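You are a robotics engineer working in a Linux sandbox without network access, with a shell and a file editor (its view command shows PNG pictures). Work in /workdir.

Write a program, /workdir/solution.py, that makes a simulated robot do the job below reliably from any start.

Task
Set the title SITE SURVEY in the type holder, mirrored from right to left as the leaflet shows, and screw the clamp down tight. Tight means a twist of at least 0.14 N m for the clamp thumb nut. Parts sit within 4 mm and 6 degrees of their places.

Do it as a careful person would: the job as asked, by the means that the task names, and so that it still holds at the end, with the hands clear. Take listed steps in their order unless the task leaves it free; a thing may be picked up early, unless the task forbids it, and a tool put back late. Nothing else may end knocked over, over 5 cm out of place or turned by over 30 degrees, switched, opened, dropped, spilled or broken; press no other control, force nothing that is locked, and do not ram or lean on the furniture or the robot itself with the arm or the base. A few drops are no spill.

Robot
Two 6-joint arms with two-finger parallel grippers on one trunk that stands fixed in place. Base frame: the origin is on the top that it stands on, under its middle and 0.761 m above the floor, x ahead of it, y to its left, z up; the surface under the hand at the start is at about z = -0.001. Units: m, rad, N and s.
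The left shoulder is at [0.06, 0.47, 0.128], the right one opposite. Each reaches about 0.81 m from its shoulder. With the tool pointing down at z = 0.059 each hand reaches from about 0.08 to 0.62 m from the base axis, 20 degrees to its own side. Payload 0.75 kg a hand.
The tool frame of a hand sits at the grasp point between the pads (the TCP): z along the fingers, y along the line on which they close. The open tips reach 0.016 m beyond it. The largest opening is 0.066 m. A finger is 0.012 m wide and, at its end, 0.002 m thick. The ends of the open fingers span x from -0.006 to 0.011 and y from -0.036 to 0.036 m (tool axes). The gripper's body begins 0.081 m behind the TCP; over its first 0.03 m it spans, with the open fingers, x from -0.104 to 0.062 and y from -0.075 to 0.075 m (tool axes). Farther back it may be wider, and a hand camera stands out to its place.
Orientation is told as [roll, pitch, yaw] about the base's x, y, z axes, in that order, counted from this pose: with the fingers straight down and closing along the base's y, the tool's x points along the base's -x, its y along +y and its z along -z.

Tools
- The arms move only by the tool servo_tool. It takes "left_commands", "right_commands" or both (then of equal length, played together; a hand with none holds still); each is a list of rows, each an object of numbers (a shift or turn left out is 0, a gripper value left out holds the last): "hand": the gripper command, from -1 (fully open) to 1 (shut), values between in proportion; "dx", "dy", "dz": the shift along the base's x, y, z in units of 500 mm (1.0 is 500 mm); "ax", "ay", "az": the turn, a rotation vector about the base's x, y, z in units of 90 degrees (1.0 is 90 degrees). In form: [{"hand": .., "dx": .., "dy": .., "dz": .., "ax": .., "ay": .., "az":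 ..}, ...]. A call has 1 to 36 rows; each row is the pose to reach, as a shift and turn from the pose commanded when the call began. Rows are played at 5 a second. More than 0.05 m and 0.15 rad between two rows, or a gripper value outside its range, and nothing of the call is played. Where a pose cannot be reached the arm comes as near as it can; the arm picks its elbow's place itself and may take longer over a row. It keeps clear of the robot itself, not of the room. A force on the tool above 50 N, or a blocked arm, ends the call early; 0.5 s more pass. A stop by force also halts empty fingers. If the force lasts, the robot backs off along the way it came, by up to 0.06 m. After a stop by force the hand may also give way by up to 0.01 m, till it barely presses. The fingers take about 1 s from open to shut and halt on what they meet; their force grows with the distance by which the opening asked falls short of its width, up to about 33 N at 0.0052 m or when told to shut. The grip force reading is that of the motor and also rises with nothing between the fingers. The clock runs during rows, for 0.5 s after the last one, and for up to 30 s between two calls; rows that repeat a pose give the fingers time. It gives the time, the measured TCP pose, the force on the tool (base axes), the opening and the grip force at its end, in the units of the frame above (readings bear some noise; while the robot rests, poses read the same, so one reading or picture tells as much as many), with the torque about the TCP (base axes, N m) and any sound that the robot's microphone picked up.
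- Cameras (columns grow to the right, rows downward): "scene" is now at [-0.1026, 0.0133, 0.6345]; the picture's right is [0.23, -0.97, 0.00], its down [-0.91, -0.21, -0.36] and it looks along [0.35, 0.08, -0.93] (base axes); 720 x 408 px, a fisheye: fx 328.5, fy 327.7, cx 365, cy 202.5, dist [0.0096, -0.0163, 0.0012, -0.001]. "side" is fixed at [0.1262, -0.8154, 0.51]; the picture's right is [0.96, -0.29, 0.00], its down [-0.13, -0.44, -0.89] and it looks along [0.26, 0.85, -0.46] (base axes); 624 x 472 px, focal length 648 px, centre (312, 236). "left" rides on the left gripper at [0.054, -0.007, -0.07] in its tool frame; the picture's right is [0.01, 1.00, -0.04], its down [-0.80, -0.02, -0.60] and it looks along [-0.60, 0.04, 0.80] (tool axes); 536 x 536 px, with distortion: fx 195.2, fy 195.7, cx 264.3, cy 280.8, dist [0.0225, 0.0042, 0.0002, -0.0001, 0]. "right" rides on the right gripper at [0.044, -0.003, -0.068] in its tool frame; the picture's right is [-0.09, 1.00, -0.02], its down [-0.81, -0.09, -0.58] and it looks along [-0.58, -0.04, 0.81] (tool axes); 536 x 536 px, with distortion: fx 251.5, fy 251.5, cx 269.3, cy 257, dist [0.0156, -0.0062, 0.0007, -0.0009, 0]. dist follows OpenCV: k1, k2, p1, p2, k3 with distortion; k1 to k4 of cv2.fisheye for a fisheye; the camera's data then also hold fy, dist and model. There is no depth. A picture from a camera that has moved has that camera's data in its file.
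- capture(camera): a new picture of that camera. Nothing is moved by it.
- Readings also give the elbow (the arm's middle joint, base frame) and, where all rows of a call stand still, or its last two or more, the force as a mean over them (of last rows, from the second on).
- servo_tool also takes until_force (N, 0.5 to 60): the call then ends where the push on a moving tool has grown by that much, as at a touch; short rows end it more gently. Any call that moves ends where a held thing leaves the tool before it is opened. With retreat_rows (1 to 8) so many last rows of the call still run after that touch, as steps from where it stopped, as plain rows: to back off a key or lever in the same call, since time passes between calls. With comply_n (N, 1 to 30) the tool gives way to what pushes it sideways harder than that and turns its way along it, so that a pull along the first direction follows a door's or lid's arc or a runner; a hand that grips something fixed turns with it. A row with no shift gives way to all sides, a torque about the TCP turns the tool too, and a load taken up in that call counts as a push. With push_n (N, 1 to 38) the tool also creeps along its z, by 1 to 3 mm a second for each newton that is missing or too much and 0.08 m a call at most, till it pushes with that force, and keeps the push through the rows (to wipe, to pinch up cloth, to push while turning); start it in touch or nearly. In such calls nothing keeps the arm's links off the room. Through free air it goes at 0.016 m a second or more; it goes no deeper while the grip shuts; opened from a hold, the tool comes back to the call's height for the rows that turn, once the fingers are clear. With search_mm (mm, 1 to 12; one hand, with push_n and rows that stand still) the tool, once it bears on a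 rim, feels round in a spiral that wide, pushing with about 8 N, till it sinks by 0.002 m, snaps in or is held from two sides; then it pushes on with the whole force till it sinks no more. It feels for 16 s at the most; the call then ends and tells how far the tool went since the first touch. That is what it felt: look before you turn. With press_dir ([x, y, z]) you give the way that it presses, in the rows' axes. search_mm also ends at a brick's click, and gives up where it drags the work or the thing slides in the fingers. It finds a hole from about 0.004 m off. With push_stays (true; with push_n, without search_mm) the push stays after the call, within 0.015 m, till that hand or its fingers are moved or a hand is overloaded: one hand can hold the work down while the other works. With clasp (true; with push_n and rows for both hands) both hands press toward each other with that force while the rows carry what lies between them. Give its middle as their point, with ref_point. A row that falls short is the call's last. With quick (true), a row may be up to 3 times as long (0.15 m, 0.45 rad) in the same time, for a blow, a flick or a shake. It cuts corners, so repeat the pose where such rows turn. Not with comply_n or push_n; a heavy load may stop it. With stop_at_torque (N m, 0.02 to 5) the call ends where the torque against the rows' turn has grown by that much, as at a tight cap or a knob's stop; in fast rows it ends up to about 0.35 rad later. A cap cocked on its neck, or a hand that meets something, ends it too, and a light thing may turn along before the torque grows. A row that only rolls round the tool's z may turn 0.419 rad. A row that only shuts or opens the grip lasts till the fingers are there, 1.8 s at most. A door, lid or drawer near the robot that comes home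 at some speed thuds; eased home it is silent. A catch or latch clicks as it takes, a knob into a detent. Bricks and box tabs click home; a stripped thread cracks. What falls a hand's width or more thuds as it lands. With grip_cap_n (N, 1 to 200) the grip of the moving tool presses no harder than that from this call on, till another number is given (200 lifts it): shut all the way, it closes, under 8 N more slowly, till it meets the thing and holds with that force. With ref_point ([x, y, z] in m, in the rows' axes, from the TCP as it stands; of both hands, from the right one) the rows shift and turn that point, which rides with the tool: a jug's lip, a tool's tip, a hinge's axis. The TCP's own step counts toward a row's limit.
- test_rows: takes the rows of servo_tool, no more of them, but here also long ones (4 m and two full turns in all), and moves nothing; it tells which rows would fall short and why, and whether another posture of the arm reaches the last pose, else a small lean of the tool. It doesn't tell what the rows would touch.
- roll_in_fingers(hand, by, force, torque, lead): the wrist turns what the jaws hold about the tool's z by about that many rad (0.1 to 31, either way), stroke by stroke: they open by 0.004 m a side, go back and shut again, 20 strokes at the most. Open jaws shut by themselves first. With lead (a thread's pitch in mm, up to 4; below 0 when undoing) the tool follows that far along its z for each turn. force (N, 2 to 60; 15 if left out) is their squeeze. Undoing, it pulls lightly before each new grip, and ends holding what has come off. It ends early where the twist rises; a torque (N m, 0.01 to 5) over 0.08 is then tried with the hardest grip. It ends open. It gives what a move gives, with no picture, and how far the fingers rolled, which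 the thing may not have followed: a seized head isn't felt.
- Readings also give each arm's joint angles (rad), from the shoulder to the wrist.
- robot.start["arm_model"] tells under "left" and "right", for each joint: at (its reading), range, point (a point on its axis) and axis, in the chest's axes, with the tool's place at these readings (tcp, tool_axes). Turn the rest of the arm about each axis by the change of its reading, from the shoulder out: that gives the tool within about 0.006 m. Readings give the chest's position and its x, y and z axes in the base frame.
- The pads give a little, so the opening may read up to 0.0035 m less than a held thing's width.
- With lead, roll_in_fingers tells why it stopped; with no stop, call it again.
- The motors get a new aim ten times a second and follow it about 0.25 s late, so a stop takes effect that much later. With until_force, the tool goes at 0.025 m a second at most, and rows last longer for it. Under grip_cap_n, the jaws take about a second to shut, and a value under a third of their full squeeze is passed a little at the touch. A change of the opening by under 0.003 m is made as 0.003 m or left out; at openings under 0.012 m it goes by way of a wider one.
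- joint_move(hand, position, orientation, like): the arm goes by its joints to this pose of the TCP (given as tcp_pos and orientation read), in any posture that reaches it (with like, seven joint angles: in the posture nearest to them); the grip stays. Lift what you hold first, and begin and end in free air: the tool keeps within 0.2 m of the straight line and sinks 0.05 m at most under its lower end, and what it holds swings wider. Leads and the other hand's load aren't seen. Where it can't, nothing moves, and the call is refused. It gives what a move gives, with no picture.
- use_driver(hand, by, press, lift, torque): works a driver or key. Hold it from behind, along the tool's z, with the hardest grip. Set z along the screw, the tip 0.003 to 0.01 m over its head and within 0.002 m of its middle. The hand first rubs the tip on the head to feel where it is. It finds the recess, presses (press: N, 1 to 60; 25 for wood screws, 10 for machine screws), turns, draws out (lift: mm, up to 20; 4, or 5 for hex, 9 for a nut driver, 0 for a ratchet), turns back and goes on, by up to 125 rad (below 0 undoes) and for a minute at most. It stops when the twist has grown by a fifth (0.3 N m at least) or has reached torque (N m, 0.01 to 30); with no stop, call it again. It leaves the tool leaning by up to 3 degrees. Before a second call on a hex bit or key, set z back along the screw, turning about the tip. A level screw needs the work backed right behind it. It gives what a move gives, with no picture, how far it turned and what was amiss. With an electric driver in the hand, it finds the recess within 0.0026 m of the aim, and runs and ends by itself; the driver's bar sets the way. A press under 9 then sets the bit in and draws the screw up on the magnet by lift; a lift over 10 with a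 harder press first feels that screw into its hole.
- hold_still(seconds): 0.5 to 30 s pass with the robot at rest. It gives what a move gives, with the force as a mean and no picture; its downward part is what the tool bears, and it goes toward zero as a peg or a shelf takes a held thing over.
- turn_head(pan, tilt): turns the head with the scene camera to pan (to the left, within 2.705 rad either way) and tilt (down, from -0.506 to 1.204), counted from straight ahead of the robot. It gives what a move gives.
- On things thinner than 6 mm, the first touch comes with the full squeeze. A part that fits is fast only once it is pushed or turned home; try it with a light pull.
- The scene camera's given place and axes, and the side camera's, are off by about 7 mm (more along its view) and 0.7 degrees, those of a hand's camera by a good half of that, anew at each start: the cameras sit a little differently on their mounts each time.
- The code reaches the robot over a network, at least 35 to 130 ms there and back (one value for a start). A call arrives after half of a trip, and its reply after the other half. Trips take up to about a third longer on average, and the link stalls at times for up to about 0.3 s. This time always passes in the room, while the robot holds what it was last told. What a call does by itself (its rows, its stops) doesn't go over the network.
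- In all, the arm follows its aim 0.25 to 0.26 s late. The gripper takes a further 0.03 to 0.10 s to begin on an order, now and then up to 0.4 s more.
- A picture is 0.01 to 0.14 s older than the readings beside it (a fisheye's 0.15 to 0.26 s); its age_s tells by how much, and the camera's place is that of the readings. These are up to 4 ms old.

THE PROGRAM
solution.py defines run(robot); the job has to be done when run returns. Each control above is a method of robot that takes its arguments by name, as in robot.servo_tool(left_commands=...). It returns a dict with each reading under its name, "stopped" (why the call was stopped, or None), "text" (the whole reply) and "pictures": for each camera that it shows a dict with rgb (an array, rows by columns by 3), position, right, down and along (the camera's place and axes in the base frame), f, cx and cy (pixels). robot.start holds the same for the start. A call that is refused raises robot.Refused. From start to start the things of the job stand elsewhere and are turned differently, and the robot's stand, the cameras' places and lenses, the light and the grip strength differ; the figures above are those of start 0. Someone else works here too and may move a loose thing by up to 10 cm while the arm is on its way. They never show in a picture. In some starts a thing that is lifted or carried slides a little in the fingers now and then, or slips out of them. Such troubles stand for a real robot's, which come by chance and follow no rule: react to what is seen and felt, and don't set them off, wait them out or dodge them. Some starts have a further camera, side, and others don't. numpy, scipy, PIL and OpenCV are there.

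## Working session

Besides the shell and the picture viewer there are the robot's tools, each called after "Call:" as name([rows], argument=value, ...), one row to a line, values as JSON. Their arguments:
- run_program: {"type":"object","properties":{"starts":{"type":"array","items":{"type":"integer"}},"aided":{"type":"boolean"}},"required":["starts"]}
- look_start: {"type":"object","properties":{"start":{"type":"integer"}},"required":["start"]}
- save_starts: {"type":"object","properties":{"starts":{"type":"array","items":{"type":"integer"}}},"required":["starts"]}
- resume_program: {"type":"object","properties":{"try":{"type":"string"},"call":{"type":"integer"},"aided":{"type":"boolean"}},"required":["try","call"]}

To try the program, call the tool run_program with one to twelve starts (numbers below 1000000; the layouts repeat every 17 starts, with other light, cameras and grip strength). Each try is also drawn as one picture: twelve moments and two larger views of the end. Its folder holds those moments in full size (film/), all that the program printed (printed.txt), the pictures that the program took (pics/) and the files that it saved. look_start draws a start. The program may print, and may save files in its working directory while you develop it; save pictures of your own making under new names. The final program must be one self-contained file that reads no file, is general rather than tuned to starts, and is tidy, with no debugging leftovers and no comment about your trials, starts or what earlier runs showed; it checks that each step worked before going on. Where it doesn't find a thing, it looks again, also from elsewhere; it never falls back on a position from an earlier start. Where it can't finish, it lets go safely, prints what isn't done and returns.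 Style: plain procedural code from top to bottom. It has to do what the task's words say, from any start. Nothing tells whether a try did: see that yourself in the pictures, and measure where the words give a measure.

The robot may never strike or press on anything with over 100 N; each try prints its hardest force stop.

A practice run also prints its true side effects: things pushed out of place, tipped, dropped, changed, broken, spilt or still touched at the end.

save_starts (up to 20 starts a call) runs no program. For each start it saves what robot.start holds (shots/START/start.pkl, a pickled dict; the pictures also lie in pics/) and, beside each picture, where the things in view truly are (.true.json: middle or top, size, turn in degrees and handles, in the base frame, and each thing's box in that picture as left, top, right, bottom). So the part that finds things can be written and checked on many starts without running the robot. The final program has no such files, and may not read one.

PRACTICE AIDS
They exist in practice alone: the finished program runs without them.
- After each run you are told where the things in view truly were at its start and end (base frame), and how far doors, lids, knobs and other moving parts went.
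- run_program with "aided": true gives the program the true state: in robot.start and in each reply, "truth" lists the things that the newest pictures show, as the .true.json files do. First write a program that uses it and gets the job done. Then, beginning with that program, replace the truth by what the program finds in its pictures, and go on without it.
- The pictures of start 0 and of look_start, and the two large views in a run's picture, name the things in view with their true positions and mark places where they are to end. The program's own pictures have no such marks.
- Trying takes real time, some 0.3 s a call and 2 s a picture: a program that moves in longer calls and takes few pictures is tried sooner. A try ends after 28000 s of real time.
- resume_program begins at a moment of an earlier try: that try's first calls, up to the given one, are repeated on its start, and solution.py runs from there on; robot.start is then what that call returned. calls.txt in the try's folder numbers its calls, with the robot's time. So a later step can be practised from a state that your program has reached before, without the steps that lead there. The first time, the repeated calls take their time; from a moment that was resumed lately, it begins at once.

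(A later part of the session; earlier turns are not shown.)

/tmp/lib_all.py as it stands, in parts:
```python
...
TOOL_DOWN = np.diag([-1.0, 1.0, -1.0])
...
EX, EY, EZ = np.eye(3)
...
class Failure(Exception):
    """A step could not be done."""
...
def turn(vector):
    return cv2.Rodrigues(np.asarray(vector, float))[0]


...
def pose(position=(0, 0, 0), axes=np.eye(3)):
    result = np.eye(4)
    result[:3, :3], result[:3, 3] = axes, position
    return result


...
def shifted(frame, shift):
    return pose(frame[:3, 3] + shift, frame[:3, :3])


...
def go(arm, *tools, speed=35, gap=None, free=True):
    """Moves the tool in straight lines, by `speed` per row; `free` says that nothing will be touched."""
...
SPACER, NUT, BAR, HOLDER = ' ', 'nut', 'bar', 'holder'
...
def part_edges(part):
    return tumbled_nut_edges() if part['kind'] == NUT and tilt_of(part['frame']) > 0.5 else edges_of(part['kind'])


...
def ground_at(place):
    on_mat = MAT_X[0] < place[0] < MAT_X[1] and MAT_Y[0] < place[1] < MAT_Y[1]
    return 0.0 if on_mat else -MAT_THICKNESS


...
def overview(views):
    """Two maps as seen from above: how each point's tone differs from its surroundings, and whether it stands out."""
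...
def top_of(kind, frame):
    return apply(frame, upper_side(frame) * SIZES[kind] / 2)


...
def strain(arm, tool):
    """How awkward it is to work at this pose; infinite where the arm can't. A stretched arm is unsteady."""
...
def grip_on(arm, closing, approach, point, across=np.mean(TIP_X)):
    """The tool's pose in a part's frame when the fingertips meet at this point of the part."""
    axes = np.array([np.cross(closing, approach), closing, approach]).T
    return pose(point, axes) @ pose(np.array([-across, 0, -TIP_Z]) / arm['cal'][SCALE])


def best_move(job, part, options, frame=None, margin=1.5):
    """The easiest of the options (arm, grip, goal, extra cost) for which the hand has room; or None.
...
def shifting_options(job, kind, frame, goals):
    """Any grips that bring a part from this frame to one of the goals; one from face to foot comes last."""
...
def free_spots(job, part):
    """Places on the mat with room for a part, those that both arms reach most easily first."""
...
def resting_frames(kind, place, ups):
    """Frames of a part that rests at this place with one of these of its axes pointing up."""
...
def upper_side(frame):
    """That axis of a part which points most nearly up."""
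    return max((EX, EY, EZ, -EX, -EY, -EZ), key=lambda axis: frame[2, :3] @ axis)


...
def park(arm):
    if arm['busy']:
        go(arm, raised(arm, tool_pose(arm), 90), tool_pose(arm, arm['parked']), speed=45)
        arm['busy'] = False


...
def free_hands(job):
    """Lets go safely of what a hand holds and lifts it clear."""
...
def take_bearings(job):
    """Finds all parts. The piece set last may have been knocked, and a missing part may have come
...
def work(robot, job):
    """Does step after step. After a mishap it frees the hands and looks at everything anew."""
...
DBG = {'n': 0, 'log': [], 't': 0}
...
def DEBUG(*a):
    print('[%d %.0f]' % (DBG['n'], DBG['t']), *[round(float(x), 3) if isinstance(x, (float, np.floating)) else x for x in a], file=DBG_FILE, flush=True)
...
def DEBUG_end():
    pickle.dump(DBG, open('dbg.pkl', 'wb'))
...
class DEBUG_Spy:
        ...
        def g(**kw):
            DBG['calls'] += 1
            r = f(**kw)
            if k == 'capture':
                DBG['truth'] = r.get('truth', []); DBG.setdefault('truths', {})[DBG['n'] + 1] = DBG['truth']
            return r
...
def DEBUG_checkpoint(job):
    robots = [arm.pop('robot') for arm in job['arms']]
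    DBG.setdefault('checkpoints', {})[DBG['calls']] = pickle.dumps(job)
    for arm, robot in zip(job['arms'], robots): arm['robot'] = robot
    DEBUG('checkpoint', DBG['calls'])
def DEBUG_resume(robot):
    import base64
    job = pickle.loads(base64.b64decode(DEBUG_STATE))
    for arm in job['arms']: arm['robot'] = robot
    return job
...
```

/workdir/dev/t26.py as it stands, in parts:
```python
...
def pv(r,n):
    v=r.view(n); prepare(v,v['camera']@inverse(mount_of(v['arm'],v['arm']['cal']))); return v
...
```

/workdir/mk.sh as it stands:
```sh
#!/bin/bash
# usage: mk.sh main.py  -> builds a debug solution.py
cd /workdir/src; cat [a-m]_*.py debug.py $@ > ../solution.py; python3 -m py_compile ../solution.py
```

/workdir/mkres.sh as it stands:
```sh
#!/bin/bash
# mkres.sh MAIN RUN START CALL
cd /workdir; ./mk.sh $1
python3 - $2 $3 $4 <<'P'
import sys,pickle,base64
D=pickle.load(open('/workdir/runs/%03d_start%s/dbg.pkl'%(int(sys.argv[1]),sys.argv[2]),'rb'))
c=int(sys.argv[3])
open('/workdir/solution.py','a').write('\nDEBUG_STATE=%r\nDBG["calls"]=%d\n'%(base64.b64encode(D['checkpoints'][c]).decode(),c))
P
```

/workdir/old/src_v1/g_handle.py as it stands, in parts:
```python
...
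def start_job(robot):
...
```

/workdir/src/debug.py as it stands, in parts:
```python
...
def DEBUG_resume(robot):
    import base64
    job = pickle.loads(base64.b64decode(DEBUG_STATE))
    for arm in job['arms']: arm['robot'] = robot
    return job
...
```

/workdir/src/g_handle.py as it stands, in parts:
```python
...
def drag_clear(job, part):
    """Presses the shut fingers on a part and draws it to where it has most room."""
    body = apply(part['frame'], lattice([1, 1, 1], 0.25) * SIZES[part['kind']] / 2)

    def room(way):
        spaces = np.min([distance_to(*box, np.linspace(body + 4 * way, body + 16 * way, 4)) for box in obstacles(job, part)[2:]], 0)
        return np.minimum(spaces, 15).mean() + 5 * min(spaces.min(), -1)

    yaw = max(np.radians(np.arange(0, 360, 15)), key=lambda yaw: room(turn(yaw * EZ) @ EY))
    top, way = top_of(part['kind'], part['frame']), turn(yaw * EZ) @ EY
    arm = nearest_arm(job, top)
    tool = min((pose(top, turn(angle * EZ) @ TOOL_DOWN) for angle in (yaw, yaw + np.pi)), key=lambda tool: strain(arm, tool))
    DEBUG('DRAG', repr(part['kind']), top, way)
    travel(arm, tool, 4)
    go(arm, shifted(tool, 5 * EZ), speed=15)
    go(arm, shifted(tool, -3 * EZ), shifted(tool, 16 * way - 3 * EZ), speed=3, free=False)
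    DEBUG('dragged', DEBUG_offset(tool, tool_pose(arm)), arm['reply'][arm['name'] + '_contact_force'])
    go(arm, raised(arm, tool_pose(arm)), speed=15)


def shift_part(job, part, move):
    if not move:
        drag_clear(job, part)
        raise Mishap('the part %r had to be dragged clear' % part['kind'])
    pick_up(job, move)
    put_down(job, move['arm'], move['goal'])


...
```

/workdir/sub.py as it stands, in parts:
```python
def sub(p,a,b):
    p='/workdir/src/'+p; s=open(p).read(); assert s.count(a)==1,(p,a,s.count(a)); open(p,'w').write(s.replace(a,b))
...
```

```bash
cd /workdir && cp -r src old/src_v5 && cat src/x_t1.py && cat > src/x_res.py <<'E'


DEBUG_next = next_step
def next_step(job):
    if len(job['mounted']) > DBG['goal'] and not job['mounted'] is None: raise Failure('TEST OK')
    DEBUG_next(job)

def run(robot):
    robot = DEBUG_Spy(robot)
    job = DEBUG_resume(robot)
    DBG['goal'] = len(job['mounted'])
    for arm in job['arms']:
        if arm['held']: arm['held'].setdefault('edges', part_edges(arm['held']['part']))
    try:
        work(robot, job)
        print('done')
    except Failure as failure:
        print('Not done:', failure, len(job['mounted']), job['tight'])
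        free_hands(job)
    finally:
        DEBUG_end()
    for arm in job['arms']:
        park(arm)
E
for s in 5 7 6 17 16 8; do echo == $s; W=120 ./lg 27 $s 'DROPPED\|checkpoint\|MISHAP' | grep -a -B3 -A1 'checkpoint \(1365\|1557\|614\|132\|995\|1630\)$'; done; ./mkres.sh x_res.py 27 5 1365; ls runs | tail -5
```

```text
def run(robot):
    try:
        job = start_job(robot)
        for kind in TITLE[:5]:
            set_piece(job, kind)
    finally:
        DEBUG_end()
== 5
[496 1964] checkpoint 1353
[499 1985] DROPPED 'nut' 30 33
[499 1994] MISHAP the right arm was stopped: test drop
[499 1994] checkpoint 1365
[551 2221] checkpoint 1482
== 7
[607 2488] checkpoint 1547
[610 2502] DROPPED 'nut' 27 32
[610 2510] MISHAP the left arm was stopped: test drop
[610 2510] checkpoint 1557
[662 2725] checkpoint 1673
== 6
[233 900] checkpoint 604
[236 910] DROPPED 'U' 11 14
[236 915] MISHAP the left arm was stopped: test drop
[236 915] checkpoint 614
[270 1029] checkpoint 689
== 17
[50 159] checkpoint 122
[53 173] DROPPED 'I' 33 36
[53 182] MISHAP the left arm was stopped: test drop
[53 182] checkpoint 132
[82 265] checkpoint 195
== 16
[393 1554] checkpoint 986
[396 1563] DROPPED 'V' 7 8
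[396 1567] MISHAP the left arm was stopped: test drop
[396 1567] checkpoint 995
[425 1658] checkpoint 1059
== 8
[201 784] DROPPED ' ' 24 26
[201 791] MISHAP the left arm was stopped: test drop
[201 791] checkpoint 496
[255 1018] checkpoint 614
[275 1145] checkpoint 694
--
[648 2712] checkpoint 1619
[651 2726] DROPPED 'bar' 5 7
[651 2730] MISHAP the right arm was stopped: test drop
[651 2730] checkpoint 1630
[673 2794] checkpoint 1679
027_start17
027_start5
027_start6
027_start7
027_start8
```

```bash
cd /workdir/dev && cat t32.py && cat dbg.py | head -60 && cat t58.py && ls -t | head -8
```

```text
from t26 import *
def draw2(im,v,E,F,z,col=(255,0,0)):
    p,u,nn,ok=seen_edges(v,E,F); ok&=unhidden(v,p)
    for a,o in zip(u,ok):
        if o: cv2.circle(im,tuple(np.round((a+0.5)*z-0.5).astype(int).tolist()),1,col,-1)
def crop2(v,F,E,half=80,z=2.4):
    u=project(v,F[:3,3]).astype(int)
    im=cv2.resize(v['rgb'].astype(np.uint8),None,fx=z,fy=z,interpolation=cv2.INTER_CUBIC)
    draw2(im,v,E,F,z)
    return cv2.getRectSubPix(im,(int(2*half*z),)*2,(int(u[0]*z),int(u[1]*z)))
if __name__=='__main__':
  r=Run(22,13); ims=[]
  for n in (29,30,31,60,61,57):
    job=job_at(r,n if n!=57 else 60); part=[p for p in job['parts'] if p['kind']=='I'][0]
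    v=among(job,[pv(r,n)],part)[0]
    ims.append(crop2(v,part['frame'],edges_of('I')))
  mont(ims,3)
import sys,glob,pickle,numpy as np,cv2,time
from mont import mont
src=''.join(open(f).read() for f in sorted(glob.glob('/workdir/src/[a-m]_*.py')))+open('/workdir/src/debug.py').read()
open('/tmp/lib_all.py','w').write(src)
exec(compile(src,'/tmp/lib_all.py','exec'))
class Run:
    def __init__(s,run,start):
        s.dir=glob.glob(f'/workdir/runs/{int(run):03d}_start{start}')[0]
        s.D=pickle.load(open(s.dir+'/dbg.pkl','rb'))
        s.files=[f for f in sorted(glob.glob(s.dir+'/pics/*.png'),key=lambda f:int(f.split('/')[-1].split('_')[0])) if ('left' in f or 'right' in f) and '/000_' not in f]
        s.views={v['n']:v for v in s.D.get('views',[])}
        s.n0=min(s.views) if s.views else 1
    def rgb(s,n): return np.ascontiguousarray(cv2.imread(s.files[n-s.n0])[...,::-1])
    def view(s,n):
        v=dict(s.views[n]); v['rgb']=s.rgb(n).astype(np.float32); v['mat']=blueness(v['rgb'])>v['arm'].get('mat_blueness',0.2); return v
if __name__=='__main__':
    r=Run(sys.argv[1],sys.argv[2]); z=float(sys.argv[3])
    ims=[cv2.resize(r.rgb(int(n)),None,fx=z,fy=z,interpolation=cv2.INTER_AREA) for n in sys.argv[4:]]
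    for i,n in zip(ims,sys.argv[4:]): cv2.putText(i,n,(5,20),0,0.6,(255,0,0),2)
    mont(ims,max(1,int(3/z)))
DBG_FILE=sys.stdout
from t32 import *
for s,n in ((6,302),(17,114),(16,426),(8,676)):
    r=Run(27,s); job=job_at(r,n); c=len(job['mounted']); kind=ORDER[c]
    part=min([p for p in job['parts'] if p['kind']==kind],key=lambda p:np.linalg.norm(p['frame'][:3,3]))
    opts=setting_options(job,kind,job['holder']@seat_of(c)) if kind!=BAR else bar_options(job, shifted(over_stud(job, turn(-0.13 * EY)), 3 * EZ))
    t=time.time()
    m=best_move(job,part,opts) or staging_move(job,part,opts)
    print(s,kind,DEBUG_offset(np.eye(4),part['frame']),m and (m['width'],m['opening'],round(m['cost'],2),(part['frame']@m['grip'])[:3,1],m['goal'][:3,3]),round(time.time()-t,1))
log.txt
t58.py
t57.py
t55.py
t56.py
t54.py
hist.py
show.py
```

```bash
cd /workdir && cat > mkres.sh <<'E'
#!/bin/bash
# mkres.sh MAIN RUN START CALL
cd /workdir; ./mk.sh $1; cd dev
python3 - $2 $3 $4 <<'P'
import sys,pickle,base64,zlib
from t32 import *
r=Run(sys.argv[1],sys.argv[2])
c=int(sys.argv[3])
job=pickle.loads(r.D['checkpoints'][c])
if 'first_tones' not in job:
    job['first_tones']=overview([pv(r,n) for n in range(1,21)])[0]
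job['first_tones']=(np.round(job['first_tones']*64)/64).astype(np.float32)
open('/workdir/solution.py','a').write('\nDEBUG_STATE=%r\nDBG["calls"]=%d\n'%(base64.b64encode(zlib.compress(pickle.dumps(job))).decode(),c))
P
E
sed -i 's/job = pickle.loads(base64.b64decode(DEBUG_STATE))/job = pickle.loads(zlib.decompress(base64.b64decode(DEBUG_STATE)))/; s/    import base64$/    import base64, zlib/' src/debug.py
./mkres.sh x_res.py 27 5 1365; ls -la solution.py
```

```text
-rw-r--r-- 1 agent agent 304927 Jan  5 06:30 solution.py
```

Call:
resume_program(try="027_start5", call=1365, aided=true)

```text
start 5: the program ran to its end; ended at 2204 s after 138 calls; force stops 0; side effects: none; picture: runs/028_start5/film.png
truly, at the start (base frame, m): brass s letter middle [0.315, -0.219, 0.01], turned 152.0 degrees; brass i letter middle [0.344, 0.031, 0.01], turned 10.0 degrees; brass t letter middle [0.288, 0.175, 0.01], turned -162.0 degrees; brass e letter middle [0.467, 0.115, 0.01], turned -50.0 degrees; word spacer middle [0.213, 0.222, 0.002], turned 180.0 degrees; brass s letter middle [0.503, -0.269, 0.01], turned -39.0 degrees; brass u letter middle [0.378, 0.298, 0.01], turned 3.0 degrees; brass r letter middle [0.275, -0.268, 0.01], turned -65.0 degrees; brass v letter middle [0.49, 0.182, 0.01], turned -93.0 degrees; brass e letter middle [0.271, 0.127, 0.01], turned -32.0 degrees; brass y letter middle [0.329, 0.271, 0.01], turned 124.0 degrees; type clamp bar middle [0.292, 0.0, 0.009], turned 83.0 degrees; clamp thumb nut middle [0.424, 0.327, 0.009], turned -15.0 degrees; clamp thumb nut middle [0.248, 0.021, 0.009], turned -173.0 degrees; type holder middle [0.441, 0.0, 0.013], turned -92.0 degrees; type job board middle [0.393, 0.001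, -0.001], turned -92.0 degrees
truly, at the end (base frame, m): brass s letter middle [0.401, -0.073, 0.02], turned -92.0 degrees; brass i letter middle [0.402, -0.061, 0.02], turned -92.0 degrees; brass t letter middle [0.402, -0.049, 0.02], turned -92.0 degrees; brass e letter middle [0.405, 0.055, 0.02], turned -92.0 degrees; word spacer middle [0.403, -0.022, 0.018], turned -92.0 degrees; brass s letter middle [0.403, -0.009, 0.02], turned 88.0 degrees; brass u letter middle [0.404, 0.006, 0.02], turned -92.0 degrees; brass r letter middle [0.404, 0.023, 0.02], turned -92.0 degrees; brass v letter middle [0.405, 0.04, 0.02], turned -92.0 degrees; brass e letter middle [0.402, -0.034, 0.02], turned -92.0 degrees; brass y letter middle [0.406, 0.071, 0.02], turned -92.0 degrees; type clamp bar middle [0.378, 0.002, 0.013], turned -92.0 degrees; clamp thumb nut middle [0.376, 0.053, 0.026], turned -57.0 degrees; clamp thumb nut middle [0.373, -0.05, 0.032], turned 77.0 degrees; appendix page stack edge middle [0.402, 0.51, -0.005], turned to 0.0 degrees (shut 0.0, open 40.0); summary sheet middle [0.321, -0.552, -0.007], its own corners [[0.212, -0.69, -0.007], [0.428, -0.693, -0.006], [0.431, -0.414, -0.007], [0.215, -0.411, -0.007]], 100% lying open
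truly, parts that move: appendix page stack edge turns from 0 (shut) to 40 (open) degrees: 0 at the start, 0 to 0 on the way, 0 at the end; appendix page stack middle turns from 0 (shut) to 40 (open) degrees: -0 at the start, -0 to -0 on the way, -0 at the end
Not done: TEST OK 14 1
```

```bash
cd /workdir && W=200 ./lg 28 5 | grep -av ' lower\| down' | head -70; ./mkres.sh x_res.py 27 7 1557
```

```text
[20 2046] holder 0.893 [-0.2 0.4 0 0 0 0.1]
[20 2046] stock L(-44,-275) A(94,-164)
[20 2046] strays 41 0.44+0.59(-26,-92) 0.28+0.68(-54,-94) 0.31+0.51(-42,-48) 0.44+0.12(-176,-20) 0.31+0.18(-24,94) 0.19+0.38(-42,-22) missing ['nut']
[20 2046] covered []
[22 2061] refit 0.913 [-0.2 0.1 0 0 0 0.]
[22 2061] SET 'nut' 0.273 [0 0 8.7 0 0 -0.] False TRUE t [29.7 1.4 -14.7] yaw 0 tilt 0
[27 2077] tumbled 'nut' 0.458 [-20.5 -85.9 9.5 106 -1.3 -0.1]
[27 2077] inspect [-26 -92 12.] 0.458 None
[32 2103] tumbled 'nut' 0.413 [-20.9 -58.2 11.2 73.4 66.7 64.3]
[32 2103] inspect [-18.62 -52.33 19.4] 0.413 None
[37 2128] tumbled 'nut' 0.839 [-51.3 -94 10.2 4.2 -90.5 4.1]
[37 2128] inspect [-54 -94 12.] 0.839 ('nut', array([-51.3, -94 , 10.2, 125.2, 5.8, -124.]), 'TRUE clamp thumb nut [0.2 0.1 -0.] yaw 184 tilt 90')
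[37 2128] checkpoint 1447
[37 2128] MOVE 'nut' right cost 3.322 lean [45.54 45.] j3 [1.94 1.53] opening 38.0 [-51.28 -93.98 10.15] to [-140 0 10.]
[38 2137] relocate 'nut' 0.853 [-0.2 0.6 0 0 0 0.5]
[39 2139] relocate 'nut' 0.863 [0.2 -0.7 0 0 0 -1.2]
[39 2142] gripped 19.488 22.0 19.3 [-0.7 0.5 -0.1 0.9 0.4 0.4]
[40 2142] seat 0.885 [0.7 0.4 1.6 -1.3 0.3 -0.] moved [0.9 0.3 0 0 -0.1 -0.4]
[41 2148] hold 0.908 [0 -0.1 0 0 0.2 0.] at [-139.7 -2.4 47.2 -1.1 0.5 135.3] gap 19.2 TRUE clamp thumb nut [0.7 0.2 0.5] yaw 157 tilt 1
[42 2149] hold 0.87 [0 -0.1 0 0 0.2 0.] at [-142.2 -1.9 17.4 -0.4 0.3 135.5] gap 19.2 TRUE clamp thumb nut [1.1 -0.3 -0.1] yaw 157 tilt 0
[43 2153] relocate 'nut' 0.898 [0.2 -0.2 0 0 0 179.4]
[43 2153] MOVE 'nut' right cost 0.506 lean [0 0.] j3 [1.28 1.11] opening 38.0 [-141.48 -0.56 10.] to [-19.02 -51.87 39.]
[44 2163] relocate 'nut' 0.899 [0.2 -0.1 0 0 0 -4.3]
[45 2165] relocate 'nut' 0.856 [-0.1 0.2 0 0 0 4.8]
[45 2168] gripped 20.705 22.0 17.7 [-0.8 0 0.3 0.3 0.1 0.]
[46 2168] seat 0.881 [-0.9 -0.1 1.1 0.1 -0.4 0.1] moved [-0.5 -0.5 0 0 0 0.]
[47 2172] hold 0.933 [0 0 0 0 0.1 0.] at [-17.6 -51.9 48.3 0.2 -0.1 29.9] gap 20.4 TRUE clamp thumb nut [-0.1 -0.4 0.4] yaw 234 tilt 1
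[48 2174] hold 0.954 [0 0 0 0 0 0.] at [-18.3 -51.7 45.7 0.1 0 29.9] gap 20.4 TRUE clamp thumb nut [0.5 0.4 0.] yaw 234 tilt 1
[48 2174] refit 0.938 [-0.2 0.3 0 0 0 0.1]
[49 2185] hold 0.973 [0.1 0 0.2 0 -0.2 0.] at [-19 -51.7 33.8 -0.1 0.1 30.1] gap 19.2 TRUE clamp thumb nut [0.3 -0.6 -0.3] yaw 246 tilt 0
[49 2189] started [0.2 0.2 -6 0.1 -0.1 -78.4] [2.2, 2.0, 0.1]
[51 2197] refit 0.904 [-0.2 0.1 0 0 0 -0.]
[51 2197] SET 'nut' 0.982 [0 0.1 6.1 0 0 0.] False TRUE clamp thumb nut [0.2 -0.6 -0.] yaw 168 tilt 0
[51 2197] checkpoint 1498
```

Call:
resume_program(try="027_start7", call=1557, aided=true)

```text
start 7: the program ran to its end; ended at 2701 s after 121 calls; force stops 0; side effects: none; picture: runs/029_start7/film.png
truly, at the start (base frame, m): brass s letter middle [0.272, -0.048, 0.014], turned 114.0 degrees; brass i letter middle [0.179, 0.015, 0.009], turned 43.0 degrees; brass t letter middle [0.338, 0.37, 0.014], turned -26.0 degrees; brass e letter middle [0.441, -0.216, 0.014], turned 17.0 degrees; word spacer middle [0.455, 0.269, 0.012], turned -156.0 degrees; brass s letter middle [0.449, -0.139, 0.014], turned 4.0 degrees; brass u letter middle [0.332, -0.112, 0.014], turned 9.0 degrees; brass r letter middle [0.335, -0.261, 0.014], turned -175.0 degrees; brass v letter middle [0.276, 0.361, 0.014], turned -101.0 degrees; brass e letter middle [0.17, -0.095, 0.009], turned 90.0 degrees; brass y letter middle [0.374, 0.312, 0.014], turned 24.0 degrees; type clamp bar middle [0.242, 0.056, 0.013], turned -104.0 degrees; clamp thumb nut middle [0.215, 0.187, 0.013], turned 172.0 degrees; clamp thumb nut middle [0.155, 0.153, 0.007], turned -126.0 degrees; brass l letter middle [0.325, -0.204, 0.015], turned -86.0 degrees; type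 holder middle [0.396, 0.061, 0.017], turned -86.0 degrees
truly, at the end (base frame, m): brass s letter middle [0.361, 0.049, 0.024], turned 94.0 degrees; brass i letter middle [0.364, -0.001, 0.024], turned 94.0 degrees; brass t letter middle [0.363, 0.011, 0.024], turned -86.0 degrees; brass e letter middle [0.357, 0.111, 0.024], turned -86.0 degrees; word spacer middle [0.362, 0.036, 0.022], turned 94.0 degrees; brass s letter middle [0.365, -0.012, 0.024], turned -86.0 degrees; brass u letter middle [0.36, 0.064, 0.024], turned -86.0 degrees; brass r letter middle [0.359, 0.08, 0.024], turned -86.0 degrees; brass v letter middle [0.358, 0.096, 0.024], turned -86.0 degrees; brass e letter middle [0.363, 0.025, 0.024], turned -86.0 degrees; brass y letter middle [0.356, 0.126, 0.024], turned -86.0 degrees; type clamp bar middle [0.336, 0.057, 0.017], turned -86.0 degrees; clamp thumb nut middle [0.305, 0.099, 0.013], turned -87.0 degrees; clamp thumb nut middle [0.329, 0.106, 0.036], turned 82.0 degrees; cover letter middle [0.332, -0.5, -0.001], its own corners [[0.234, -0.647, -0.002], [0.449, -0.633, -0.001], [0.431, -0.354, -0.001], [0.216, -0.368, -0.002]], 100% lying open; summary sheet middle [0.331, -0.499, -0.002], its own corners [[0.235, -0.647, -0.002], [0.45, -0.63, -0.002], [0.427, -0.351, -0.002], [0.212, -0.369, -0.002]], 100% lying open
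truly, parts that move: appendix page stack edge turns from 0 (shut) to 40 (open) degrees: 0 at the start, 0 to 0 on the way, 0 at the end
Not done: TEST OK 13 0
```

```bash
cd /workdir && W=170 ./lg 29 7 | grep -av ' lower\| down\|refit' | head -60; ./mkres.sh x_res.py 27 6 614
```

```text
[20 2559] holder 0.853 [0.4 -0.5 0 0 0 0.]
[20 2559] stock nut(-199,113) A(94,-165)
[20 2559] strays 37 0.90+2.28(-72,-280) 0.58+1.13(-46,44) 0.22+0.92(-18,400) 0.34+0.40(-22,-94) 0.26+0.53(-40,-46) 0.22+0.60(102,-398) missing ['nut']
[20 2559] covered []
[22 2574] SET 'nut' 0.27 [0 0 5.7 0 0 -0.] False TRUE e [29.5 4 -10.9] yaw 0 tilt 0
[27 2595] tumbled 'nut' 0.417 [-72 -285.4 5.3 -113.6 47.4 90.2]
[27 2595] tumbled 'L' 0.682 [-71.6 -282.6 6 -40.2 -99.4 101.7]
[27 2595] tumbled L 0.682 [0.16 -0.05 0.17 -0.25 0.6 0.05 0.1 -0.17]
[27 2595] inspect [-72 -280 12.] 0.771 ('L', array([-70.7, -281.8, 5.9, -86.2, 36.1, -34.1]), 'TRUE l [0.2 0.3 1.5] yaw 128 tilt 90')
[32 2626] tumbled 'nut' 0.461 [-20.3 59.6 11.2 113.8 33.3 111.6]
[32 2626] inspect [-19.38 53.42 19.4] 0.461 None
[37 2651] tumbled 'nut' 0.834 [-45.3 46.2 10.1 69.1 -69.5 -69.5]
[37 2651] inspect [-46 44 12.] 0.834 ('nut', array([-45.3, 46.2, 10.1, -127.1, 0.4, 127.1]), 'TRUE clamp thumb nut [0.7 0.2 0.4] yaw 0 tilt 90')
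[37 2651] checkpoint 1640
[37 2651] MOVE 'nut' left cost 0.336 lean [0 0.] j3 [2.14 1.55] opening 38.0 [-199.73 113.85 4.] to [-18.42 51.41 39.]
[38 2664] relocate 'nut' 0.977 [0 -0.1 0 0 0 5.2]
[39 2666] relocate 'nut' 0.962 [0 0.1 0 0 0 0.7]
[39 2668] gripped 19.761 22.0 19.1 [-0.6 -0.5 -0.1 0 0.1 -0.1]
[40 2668] seat 0.932 [-1.1 0.2 0.8 0.1 -0.2 -0.2] moved [-0.4 0.8 0 0 0 -0.]
[41 2672] hold 0.873 [0 0 0 0 -0.1 0.] at [-18.4 51.9 47.9 -0.1 0 -60.1] gap 18.5 TRUE clamp thumb nut [0.7 0.1 0.7] yaw 246 tilt 0
[42 2673] hold 0.943 [0 0 0 0 0 0.] at [-17.7 51.9 45.1 0.1 -0.3 -60.3] gap 18.5 TRUE clamp thumb nut [0 0.1 0.3] yaw 246 tilt 0
[43 2683] hold 0.968 [0 0 0 0 -0.1 0.] at [-18.7 51.7 34.4 0.1 0.1 -60.1] gap 18.5 TRUE clamp thumb nut [-0.1 0.4 0.4] yaw 246 tilt 0
[43 2687] started [-0.1 0 -4.9 -0.1 -0.1 -78.7] [2.1, -2.3, -1.3]
[45 2694] SET 'nut' 0.965 [-0.1 0 6.8 0 0 0.] False TRUE clamp thumb nut [-0.1 0.4 0.7] yaw 168 tilt 0
[45 2694] checkpoint 1673
```

Call:
resume_program(try="027_start6", call=614, aided=true)

```text
start 6: the program ran to its end; ended at 1091 s after 131 calls; force stops 0; side effects: none; picture: runs/030_start6/film.png
truly, at the start (base frame, m): brass s letter middle [0.316, -0.001, 0.007], turned -123.0 degrees; brass i letter middle [0.419, 0.333, 0.007], turned -57.0 degrees; brass t letter middle [0.399, 0.445, 0.007], turned -118.0 degrees; brass e letter middle [0.309, -0.161, 0.007], turned 53.0 degrees; word spacer middle [0.185, 0.31, -0.001], turned -120.0 degrees; brass s letter middle [0.253, 0.024, 0.007], turned -134.0 degrees; brass u letter middle [0.217, 0.423, 0.007], turned -57.0 degrees; brass r letter middle [0.406, -0.198, 0.007], turned -47.0 degrees; brass v letter middle [0.285, 0.229,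 0.007], turned -67.0 degrees; brass e letter middle [0.409, 0.012, 0.007], turned 9.0 degrees; brass y letter middle [0.346, 0.468, 0.007], turned 62.0 degrees; type clamp bar middle [0.268, 0.128, 0.006], turned -95.0 degrees; clamp thumb nut middle [0.321, 0.396, 0.006], turned -104.0 degrees; clamp thumb nut middle [0.186, 0.216, 0.0], turned -59.0 degrees; brass l letter middle [0.353, -0.134, 0.007], turned -86.0 degrees; type holder middle [0.425, 0.138, 0.01], turned -86.0 degrees
truly, at the end (base frame, m): brass s letter middle [0.39, 0.124, 0.017], turned 94.0 degrees; brass i letter middle [0.394, 0.073, 0.017], turned -86.0 degrees; brass t letter middle [0.392, 0.085, 0.017], turned -86.0 degrees; brass e letter middle [0.31, -0.162, 0.007], turned 53.0 degrees; word spacer middle [0.391, 0.111, 0.015], turned 94.0 degrees; brass s letter middle [0.394, 0.062, 0.017], turned -86.0 degrees; brass u letter middle [0.389, 0.139, 0.017], turned -86.0 degrees; brass r letter middle [0.407, -0.2, 0.007], turned -47.0 degrees; brass v letter middle [0.286, 0.228, 0.007], turned -67.0 degrees; brass e letter middle [0.392, 0.099, 0.017], turned -86.0 degrees; brass y letter middle [0.347, 0.467, 0.007], turned 62.0 degrees; type clamp bar middle [0.269, 0.126, 0.006], turned -95.0 degrees; clamp thumb nut middle [0.322, 0.394, 0.006], turned -104.0 degrees; clamp thumb nut middle [0.186, 0.216, 0.0], turned -59.0 degrees; cover letter middle [0.362, -0.424, -0.009], its own corners [[0.264, -0.57, -0.009], [0.48, -0.555, -0.009], [0.46, -0.277, -0.009], [0.245, -0.292, -0.01]], 100% lying open; summary sheet middle [0.361, -0.423, -0.01], its own corners [[0.266, -0.571, -0.01], [0.481, -0.552, -0.009], [0.457, -0.274, -0.01], [0.242, -0.293, -0.01]], 100% lying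 open
truly, parts that move: appendix page stack edge turns from 0 (shut) to 40 (open) degrees: 0 at the start, 0 to 0 on the way, 0 at the end; appendix page stack middle turns from 0 (shut) to 40 (open) degrees: -0 at the start, -0 to -0 on the way, -0 at the end
Not done: TEST OK 7 0
```

```bash
cd /workdir && W=170 ./lg 30 6 'MOVE\|MISHAP\|inspect\|seat\|SET' ; ./mkres.sh x_res.py 27 17 132
```

```text
[22 984] SET 'S' 0.825 [-0.1 0.2 0.1 0 -0.1 -0.] 0.898 TRUE s [-0.5 -0.1 0.5] yaw 179 tilt 0
[24 990] SET 'U' 0.249 [0 -0.8 0 0 0 0.] -0.138 TRUE s [-0.5 -14.9 0.6] yaw 179 tilt 0
[29 1007] inspect [-6 64 12.] 0.908 ('U', array([-8.5, 62 , 20.5, -85 , -53.5, 40.2]), 'TRUE u [1.5 -0.3 0.1] yaw -90 tilt 98')
[29 1007] MOVE 'U' left cost 1.499 lean [9.04 0.] j3 [1.9 1.23] opening 39.2 [-8.52 61.97 20.54] to [-140 -150 8.5]
[32 1020] seat 0.662 [0.6 -0.1 0 -0.2 -0.2 0.2] moved [0.5 -0.2 0 -0.1 0 -0.5]
[35 1031] MOVE 'U' left cost 3.376 lean [40 50.] j3 [1.53 1.4] opening 37.0 [-138.5 -150.67 8.5] to [-140 -150 11.6]
[38 1041] seat 0.829 [-0.3 -0.1 -0.3 -0.2 -0.3 -0.4] moved [-0.5 0.8 0 0.1 -0.1 0.4]
[41 1054] MOVE 'U' left cost 0.469 lean [8 8.] j3 [1.12 1.68] opening 37.0 [-138.92 -150.73 11.6] to [10.96 4.48 21.]
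[44 1064] seat 0.885 [0.6 0.1 -0.7 -0.6 -0.1 0.1] moved [0 -0.2 0 0 -0.2 -0.4]
[48 1085] SET 'U' 0.805 [-0.1 0.2 0.1 0 0 -0.] 0.906 TRUE u [-0.2 -0.5 0.5] yaw 0 tilt 0
```

Call:
resume_program(try="027_start17", call=132, aided=true)

```text
start 17: the program ran to its end; ended at 353 s after 117 calls; force stops 0; side effects: none; picture: runs/031_start17/film.png
truly, at the start (base frame, m): brass s letter middle [0.383, -0.282, 0.016], turned 154.0 degrees; brass i letter middle [0.362, 0.159, 0.016], turned 36.0 degrees; brass t letter middle [0.437, 0.267, 0.016], turned 73.0 degrees; brass e letter middle [0.226, 0.098, 0.016], turned -64.0 degrees; word spacer middle [0.221, 0.199, 0.014], turned 101.0 degrees; brass s letter middle [0.261, -0.182, 0.016], turned -6.0 degrees; brass u letter middle [0.317, -0.001, 0.016], turned 112.0 degrees; brass r letter middle [0.494, -0.171, 0.016], turned -120.0 degrees; brass v letter middle [0.233, 0.249, 0.016], turned -53.0 degrees; brass e letter middle [0.442, -0.14, 0.016], turned -171.0 degrees; brass y letter middle [0.342, 0.238, 0.016], turned -144.0 degrees; type clamp bar middle [0.269, 0.012, 0.015], turned 91.0 degrees; clamp thumb nut middle [0.271, 0.282, 0.015], turned 47.0 degrees; clamp thumb nut middle [0.458, -0.309, 0.015], turned -178.0 degrees; brass l letter middle [0.351, -0.251, 0.017], turned -87.0 degrees; brass a letter middle [0.483, -0.135, 0.016], turned -87.0 degrees
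truly, at the end (base frame, m): brass s letter middle [0.395, -0.051, 0.026], turned 93.0 degrees; brass i letter middle [0.395, -0.039, 0.026], turned -87.0 degrees; brass t letter middle [0.437, 0.267, 0.016], turned 73.0 degrees; brass e letter middle [0.226, 0.098, 0.016], turned -64.0 degrees; word spacer middle [0.221, 0.199, 0.014], turned 101.0 degrees; brass s letter middle [0.344, -0.085, 0.016], turned -64.0 degrees; brass u letter middle [0.317, -0.001, 0.016], turned 112.0 degrees; brass r letter middle [0.494, -0.171, 0.016], turned -120.0 degrees; brass v letter middle [0.233, 0.249, 0.016], turned -53.0 degrees; brass e letter middle [0.442, -0.14, 0.016], turned -171.0 degrees; brass y letter middle [0.342, 0.238, 0.016], turned -144.0 degrees; type clamp bar middle [0.269, 0.012, 0.015], turned 91.0 degrees; clamp thumb nut middle [0.271, 0.282, 0.015], turned 47.0 degrees; clamp thumb nut middle [0.458, -0.309, 0.015], turned -178.0 degrees; appendix page stack edge middle [0.308, 0.522, 0.0], turned to 0.0 degrees (shut 0.0, open 40.0); summary sheet middle [0.356, -0.534, -0.001], its own corners [[0.259, -0.681, -0.001], [0.474, -0.666, -0.001], [0.454, -0.387, -0.001], [0.239, -0.403, -0.001]], 100% lying open
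truly, parts that move: appendix page stack edge turns from 0 (shut) to 40 (open) degrees: 0 at the start, 0 to 0 on the way, 0 at the end
Not done: TEST OK 2 0
```

```bash
cd /workdir && W=170 ./lg 31 17 'MOVE\|MISHAP\|inspect\|seat\|SET\|DRAG\|dragged' | head -40; ./mkres.sh x_res.py 27 16 995
```

```text
[22 246] SET 'S' 0.812 [-0.1 0 0.1 0 -0.1 -0.] 0.894 TRUE s [-0.9 0.1 0.2] yaw 179 tilt 0
[24 251] SET 'I' 0.367 [0 -2.9 0 0 0 -0.] -0.003 TRUE s [-1 -8.8 0.3] yaw 179 tilt 0
[29 267] inspect [-2 -48 12.] 0.932 ('I', array([-4.5, -49.1, 25.4, 9.3, -1.8, -149.3]), 'TRUE i [-0.7 -0.4 -1.1] yaw 28 tilt 9')
[29 267] MOVE 'I' right cost 0.542 lean [7.01 0.] j3 [1.14 1.4] opening 25.0 [-4.46 -49.08 25.39] to [-70 -70 11.6]
[32 283] seat 0.858 [-1 0.4 1.6 -0.3 -0.1 -0.5] moved [-0.4 0.7 0 0 0 0.5]
[35 301] MOVE 'I' left cost 0.867 lean [16 16.] j3 [0.95 0.98] opening 37.0 [-70.61 -70.92 11.6] to [10.55 -62.95 21.]
[38 318] seat 0.861 [-0.6 0 1 -0.1 -0.1 -0.1] moved [0.3 -1.2 0 0 0.1 0.4]
[42 346] SET 'I' 0.78 [0 0 0.1 0 0 -0.] 0.825 TRUE i [0.6 -0.1 0.2] yaw 0 tilt 0
```

Call:
resume_program(try="027_start16", call=995, aided=true)

```text
start 16: the program ran to its end; ended at 1798 s after 149 calls; force stops 0; side effects: none; picture: runs/032_start16/film.png
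truly, at the start (base frame, m): brass s letter middle [0.205, -0.118, 0.008], turned 78.0 degrees; brass i letter middle [0.285, 0.269, 0.008], turned 157.0 degrees; brass t letter middle [0.255, 0.236, 0.008], turned -46.0 degrees; brass e letter middle [0.228, 0.1, 0.008], turned 68.0 degrees; word spacer middle [0.513, 0.227, 0.006], turned -79.0 degrees; brass s letter middle [0.252, -0.182, 0.008], turned -152.0 degrees; brass u letter middle [0.47, 0.22, 0.008], turned 139.0 degrees; brass r letter middle [0.251, -0.098, 0.008], turned -6.0 degrees; brass v letter middle [0.384, 0.203, 0.008], turned -102.0 degrees; brass e letter middle [0.459, -0.266, 0.008], turned -13.0 degrees; brass y letter middle [0.412, 0.337, 0.008], turned 11.0 degrees; type clamp bar middle [0.279, 0.057, 0.007], turned 85.0 degrees; clamp thumb nut middle [0.309, 0.362, 0.007], turned 42.0 degrees; clamp thumb nut middle [0.342, -0.27, 0.007], turned 144.0 degrees; brass l letter middle [0.319, -0.222, 0.008], turned -95.0 degrees; brass a letter middle [0.468, -0.124, 0.008], turned -95.0 degrees
truly, at the end (base frame, m): brass s letter middle [0.391, -0.028, 0.018], turned 85.0 degrees; brass i letter middle [0.392, -0.016, 0.018], turned -95.0 degrees; brass t letter middle [0.393, -0.004, 0.018], turned -95.0 degrees; brass e letter middle [0.395, 0.011, 0.018], turned -95.0 degrees; word spacer middle [0.396, 0.023, 0.016], turned -95.0 degrees; brass s letter middle [0.397, 0.036, 0.018], turned -95.0 degrees; brass u letter middle [0.398, 0.052, 0.018], turned -95.0 degrees; brass r letter middle [0.4, 0.068, 0.018], turned -95.0 degrees; brass v letter middle [0.401, 0.085, 0.018], turned -95.0 degrees; brass e letter middle [0.46, -0.266, 0.008], turned -13.0 degrees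; brass y letter middle [0.412, 0.337, 0.008], turned 11.0 degrees; type clamp bar middle [0.28, 0.057, 0.007], turned 85.0 degrees; clamp thumb nut middle [0.309, 0.362, 0.007], turned 42.0 degrees; clamp thumb nut middle [0.343, -0.27, 0.007], turned 144.0 degrees; cover letter middle [0.287, -0.502, -0.008], its own corners [[0.168, -0.632, -0.009], [0.383, -0.65, -0.008], [0.406, -0.372, -0.008], [0.191, -0.354, -0.009]], 100% lying open; summary sheet middle [0.286, -0.501, -0.009], its own corners [[0.169, -0.633, -0.009], [0.384, -0.647, -0.009], [0.403, -0.369, -0.009], [0.187, -0.355, -0.009]], 100% lying open
truly, parts that move: appendix page stack edge turns from 0 (shut) to 40 (open) degrees: 0 at the start, 0 to 0 on the way, 0 at the end; appendix page stack middle turns from 0 (shut) to 40 (open) degrees: -0 at the start, -0 to -0 on the way, -0 at the end
Not done: TEST OK 9 0
```

```bash
cd /workdir && W=170 ./lg 32 16 'MOVE\|MISHAP\|inspect\|seat\|SET\|DRAG\|dragged' | head -40; ./mkres.sh x_res.py 27 8 1630
```

```text
[22 1640] SET 'R' 0.778 [0 0.1 0.1 0 0 -0.] 0.895 TRUE r [0 -0.7 -0.1] yaw -1 tilt 0
[24 1646] SET 'V' 0.269 [0 1 0 0 0 0.] 0.135 TRUE v [-6.3 0.7 2.] yaw -4 tilt 105
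[29 1664] inspect [2 44 12.] 0.946 ('V', array([4 , 41 , 22.6, 1.8, 104.4, -3.2]), 'TRUE v [0.5 -0.6 0.4] yaw -4 tilt 105')
[29 1664] MOVE 'V' left cost 1.802 lean [15.66 5.] j3 [1.16 1.12] opening 30.2 [4.01 41.05 22.58] to [-140 -120 10.5]
[32 1681] seat 0.902 [0.1 -0.3 0.6 -0.3 0.1 -0.2] moved [0.3 0.1 0 0 0 0.]
[35 1693] MOVE 'V' right cost 0.366 lean [0 0.] j3 [1.62 1.63] opening 34.1 [-140.82 -120.15 10.5] to [-140 -120 10.5]
[38 1713] seat 0.785 [0.4 0.1 -0.5 0.5 -0.1 -0.1] moved [-0.1 -0.8 0 0 0.1 0.1]
[41 1722] MOVE 'V' left cost 3.401 lean [45 45.] j3 [1.27 1.31] opening 34.1 [-140.8 -120.79 10.5] to [-140 -120 11.6]
[44 1744] seat 0.833 [0.7 -0.2 -0.1 -0.4 0.2 -0.1] moved [0 0.7 0 0 0 0.]
[47 1757] MOVE 'V' left cost 0.45 lean [4 4.] j3 [1.09 1.35] opening 37.0 [-140.27 -119.8 11.6] to [10.82 38.66 21.]
[50 1770] seat 0.909 [2.1 -0.1 -0.6 -0.3 0.8 -0.3] moved [0.2 -0.3 0 0 -0.1 0.1]
[54 1791] SET 'V' 0.838 [0 0.1 0.1 0 0 -0.] 0.91 TRUE v [0.7 0 -0.] yaw -1 tilt 0
```

Call:
resume_program(try="027_start8", call=1630, aided=true)

```text
start 8: the program ran to its end; ended at 3037 s after 193 calls; force stops 0; side effects: none; picture: runs/033_start8/film.png
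truly, at the start (base frame, m): brass s letter middle [0.456, -0.245, 0.013], turned -40.0 degrees; brass i letter middle [0.206, -0.058, 0.013], turned 168.0 degrees; brass t letter middle [0.217, -0.025, 0.013], turned 78.0 degrees; brass e letter middle [0.263, 0.149, 0.013], turned -102.0 degrees; word spacer middle [0.168, 0.121, 0.005], turned 119.0 degrees; brass s letter middle [0.249, -0.221, 0.013], turned -57.0 degrees; brass u letter middle [0.383, 0.296, 0.013], turned 108.0 degrees; brass r letter middle [0.408, -0.285, 0.013], turned -78.0 degrees; brass v letter middle [0.203, 0.262, 0.013], turned -99.0 degrees; brass e letter middle [0.388, -0.354, 0.013], turned 90.0 degrees; brass y letter middle [0.336, -0.14, 0.013], turned -142.0 degrees; type clamp bar middle [0.257, -0.015, 0.011], turned -87.0 degrees; clamp thumb nut middle [0.212, -0.179, 0.011], turned 149.0 degrees; clamp thumb nut middle [0.335, -0.308, 0.011], turned 108.0 degrees; brass a letter middle [0.453, -0.169, 0.014], turned -88.0 degrees; brass l letter middle [0.324, -0.277, 0.013], turned -88.0 degrees
truly, at the end (base frame, m): brass s letter middle [0.371, -0.029, 0.022], turned -89.0 degrees; brass i letter middle [0.372, -0.078, 0.022], turned -88.0 degrees; brass t letter middle [0.372, -0.067, 0.022], turned -88.0 degrees; brass e letter middle [0.371, -0.053, 0.022], turned -88.0 degrees; word spacer middle [0.371, -0.041, 0.02], turned -88.0 degrees; brass s letter middle [0.372, -0.09, 0.022], turned 92.0 degrees; brass u letter middle [0.371, -0.013, 0.022], turned -88.0 degrees; brass r letter middle [0.37, 0.002, 0.022], turned -89.0 degrees; brass v letter middle [0.37, 0.019, 0.022], turned -88.0 degrees; brass e letter middle [0.369, 0.034, 0.022], turned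 -88.0 degrees; brass y letter middle [0.369, 0.049, 0.022], turned -88.0 degrees; type clamp bar middle [0.346, -0.02, 0.015], turned -89.0 degrees; clamp thumb nut middle [0.215, -0.183, 0.011], turned 149.0 degrees; clamp thumb nut middle [0.337, -0.311, 0.011], turned 108.0 degrees; appendix page stack edge middle [0.314, 0.474, -0.002], turned to 0.0 degrees (shut 0.0, open 40.0); appendix page stack middle middle [0.32, 0.525, -0.002], turned to -0.0 degrees (shut 0.0, open 40.0)
truly, parts that move: appendix page stack edge turns from 0 (shut) to 40 (open) degrees: 0 at the start, 0 to 0 on the way, 0 at the end; appendix page stack middle turns from 0 (shut) to 40 (open) degrees: -0 at the start, -0 to -0 on the way, -0 at the end
Looking again, because the part 'bar' had to be dragged clear
Looking again, because the part 'bar' had to be dragged clear
Not done: TEST OK 12 0
```

```bash
cd /workdir && W=170 ./lg 33 8 'MOVE\|MISHAP\|inspect\|seat\|SET\|DRAG\|dragged\|] bar' | head -40
```

```text
[20 2782] bar [0.82, 0.63] [-52.3 5.3 5 0 0 -1.] 0.039
[22 2795] SET 'Y' 0.842 [0 0.3 0.1 0.1 0 -0.] 0.928 TRUE y [0.4 0.1 0.1] yaw 0 tilt 0
[22 2795] DRAG 'bar' [-52.27 5.25 9.01] [-1 0 0.]
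[22 2826] dragged [-4.5 3.2 17 2.2 -1.5 -0.6] [5.4, 5.3, 12.2]
[22 2827] MISHAP the part 'bar' had to be dragged clear
[42 2879] bar [0.83, 0.6] [-56.1 6.7 4.2 -0.1 0 -0.6] 0.094
[44 2893] SET 'Y' 0.842 [0 0.3 0.1 0.1 0 -0.] 0.916 TRUE y [0.4 0.1 0.1] yaw 0 tilt 0
[44 2893] DRAG 'bar' [-56.06 6.68 8.23] [-1 0 0.]
[44 2925] dragged [-2 2.7 17.6 2.4 -1.4 -0.8] [7.9, 6.7, 11.8]
[44 2927] MISHAP the part 'bar' had to be dragged clear
[64 2978] bar [0.85, 0.6] [-60.3 8.6 4 0.1 0 -0.5] 0.121
[66 2992] SET 'Y' 0.837 [0 0.3 0.1 0.1 0 -0.] 0.914 TRUE y [0.4 0.1 0.1] yaw 0 tilt 0
[66 2992] MOVE 'bar' right cost 1.032 lean [0.12 7.45] j3 [1.28 1.24] opening 37.1 [-60.3 8.55 4.01] to [-16.39 -0.31 36.36]
[69 3006] seat 0.897 [1.1 -0.1 -1 0.5 0.4 -0.] moved [0 0 0 0 0 -0.1]
[74 3029] SET 'bar' 0.919 [0 0.1 0.6 0.2 0 0.] False TRUE type clamp bar [0 -0.5 -0.3] yaw 0 tilt 0
```

```bash
cd /workdir && python3 - <<'E'
from sub import *
sub('g_handle.py', """    tool = min((pose(top, turn(angle * EZ) @ TOOL_DOWN) for angle in (yaw, yaw + np.pi)), key=lambda tool: strain(arm, tool))
""", """    tool = min((grip_on(arm, closing, -EZ, top) for closing in (way, -way)), key=lambda tool: strain(arm, tool))
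""")
sub('g_handle.py', """    yaw = max(np.radians(np.arange(0, 360, 15)), key=lambda yaw: room(turn(yaw * EZ) @ EY))
    top, way = top_of(part['kind'], part['frame']), turn(yaw * EZ) @ EY
""", """    way = max((turn(yaw * EZ) @ EY for yaw in np.radians(np.arange(0, 360, 15))), key=room)
    top = top_of(part['kind'], part['frame'])
""")
sub('g_handle.py', "go(arm, shifted(tool, -3 * EZ), shifted(tool, 16 * way - 3 * EZ), speed=3, free=False)", "go(arm, shifted(tool, -6 * EZ), shifted(tool, 20 * way - 6 * EZ), speed=3, free=False)")
E
cat sub.py
cat > src/x_scr.py <<'E'


def DEBUG_turn_over(job, part, ups, rng, places=None):
    kind = part['kind']
    for attempt in range(4):
        for place in places or free_spots(job, part)[:3]:
            goals = resting_frames(kind, place, ups)
            if places: goals = [pose(g[:3, 3] + ground_at(place) * EZ, turn(rng.uniform(0, 0.78) * EZ) @ g[:3, :3]) for g in goals if rng.random() < 0.4]
            move = best_move(job, part, shifting_options(job, kind, part['frame'], goals))
            if move:
                return shift_part(job, part, move)
        if places: continue
        place = free_spots(job, part)[0]
        better = resting_frames(kind, place, ups)
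        handier = [goal for goal in resting_frames(kind, place, [upper_side(part['frame'])]) if best_move(job, part, shifting_options(job, kind, goal, better), goal)]
        move = best_move(job, part, shifting_options(job, kind, part['frame'], handier))
        if move: shift_part(job, part, move)
    DEBUG('SCRAMBLE FAILED', kind)

def run(robot):
    robot = DEBUG_Spy(robot)
    rng = np.random.default_rng(int(abs(robot.start['left_tcp_pos'][0]) * 1e6))
    job = {'arms': [], 'holder': np.eye(4), 'parts': [], 'unknown': [], 'clutter': [], 'mounted': [], 'tight': 0, 'surveys': 0}
    try:
        start_job(robot, job)
        take_bearings(job)
        kinds = [NUT, SPACER] + list(rng.choice(list('SITEURVY'), 2, replace=False))
        for kind in kinds:
            part = rng.choice([p for p in job['parts'] if p['kind'] == kind])
            home = part['frame'][:3, 3].copy()
            try:
                DEBUG_turn_over(job, part, [(EX, -EX, EY, -EY)[rng.integers(4)]], rng)
                if rng.random() < {NUT: 0.7, SPACER: 0}.get(kind, 0.4):
                    DEBUG_turn_over(job, part, [-EZ], rng)
                DEBUG_turn_over(job, part, [upper_side(part['frame'])], rng, [home])
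            except Mishap as m:
                DEBUG('SCRAMBLE MISHAP', m); free_hands(job)
            DEBUG('SCRAMBLED', repr(kind), upper_side(part['frame']), part['frame'][:3, 3])
        job.update(parts=[], unknown=[], clutter=[], surveys=0); job.pop('first_tones')
        DEBUG_checkpoint(job)
        work(robot, job)
        print('done')
    except Failure as failure:
        print('Not done:', failure, len(job['mounted']), job['tight'])
        free_hands(job)
    finally:
        DEBUG_end()
    for arm in job['arms']:
        park(arm)
E
./mk.sh x_scr.py
```

```text
def sub(p,a,b):
    p='/workdir/src/'+p; s=open(p).read(); assert s.count(a)==1,(p,a,s.count(a)); open(p,'w').write(s.replace(a,b))
def func(p,name,text):
    """replace a whole top-level function"""
    import re
    p='/workdir/src/'+p; s=open(p).read(); a=s.index('def %s('%name); m=re.search(r'\n\n\n',s[a:]); b=a+m.start() if m else len(s.rstrip())
    open(p,'w').write(s[:a]+text.strip('\n')+s[b:])
```

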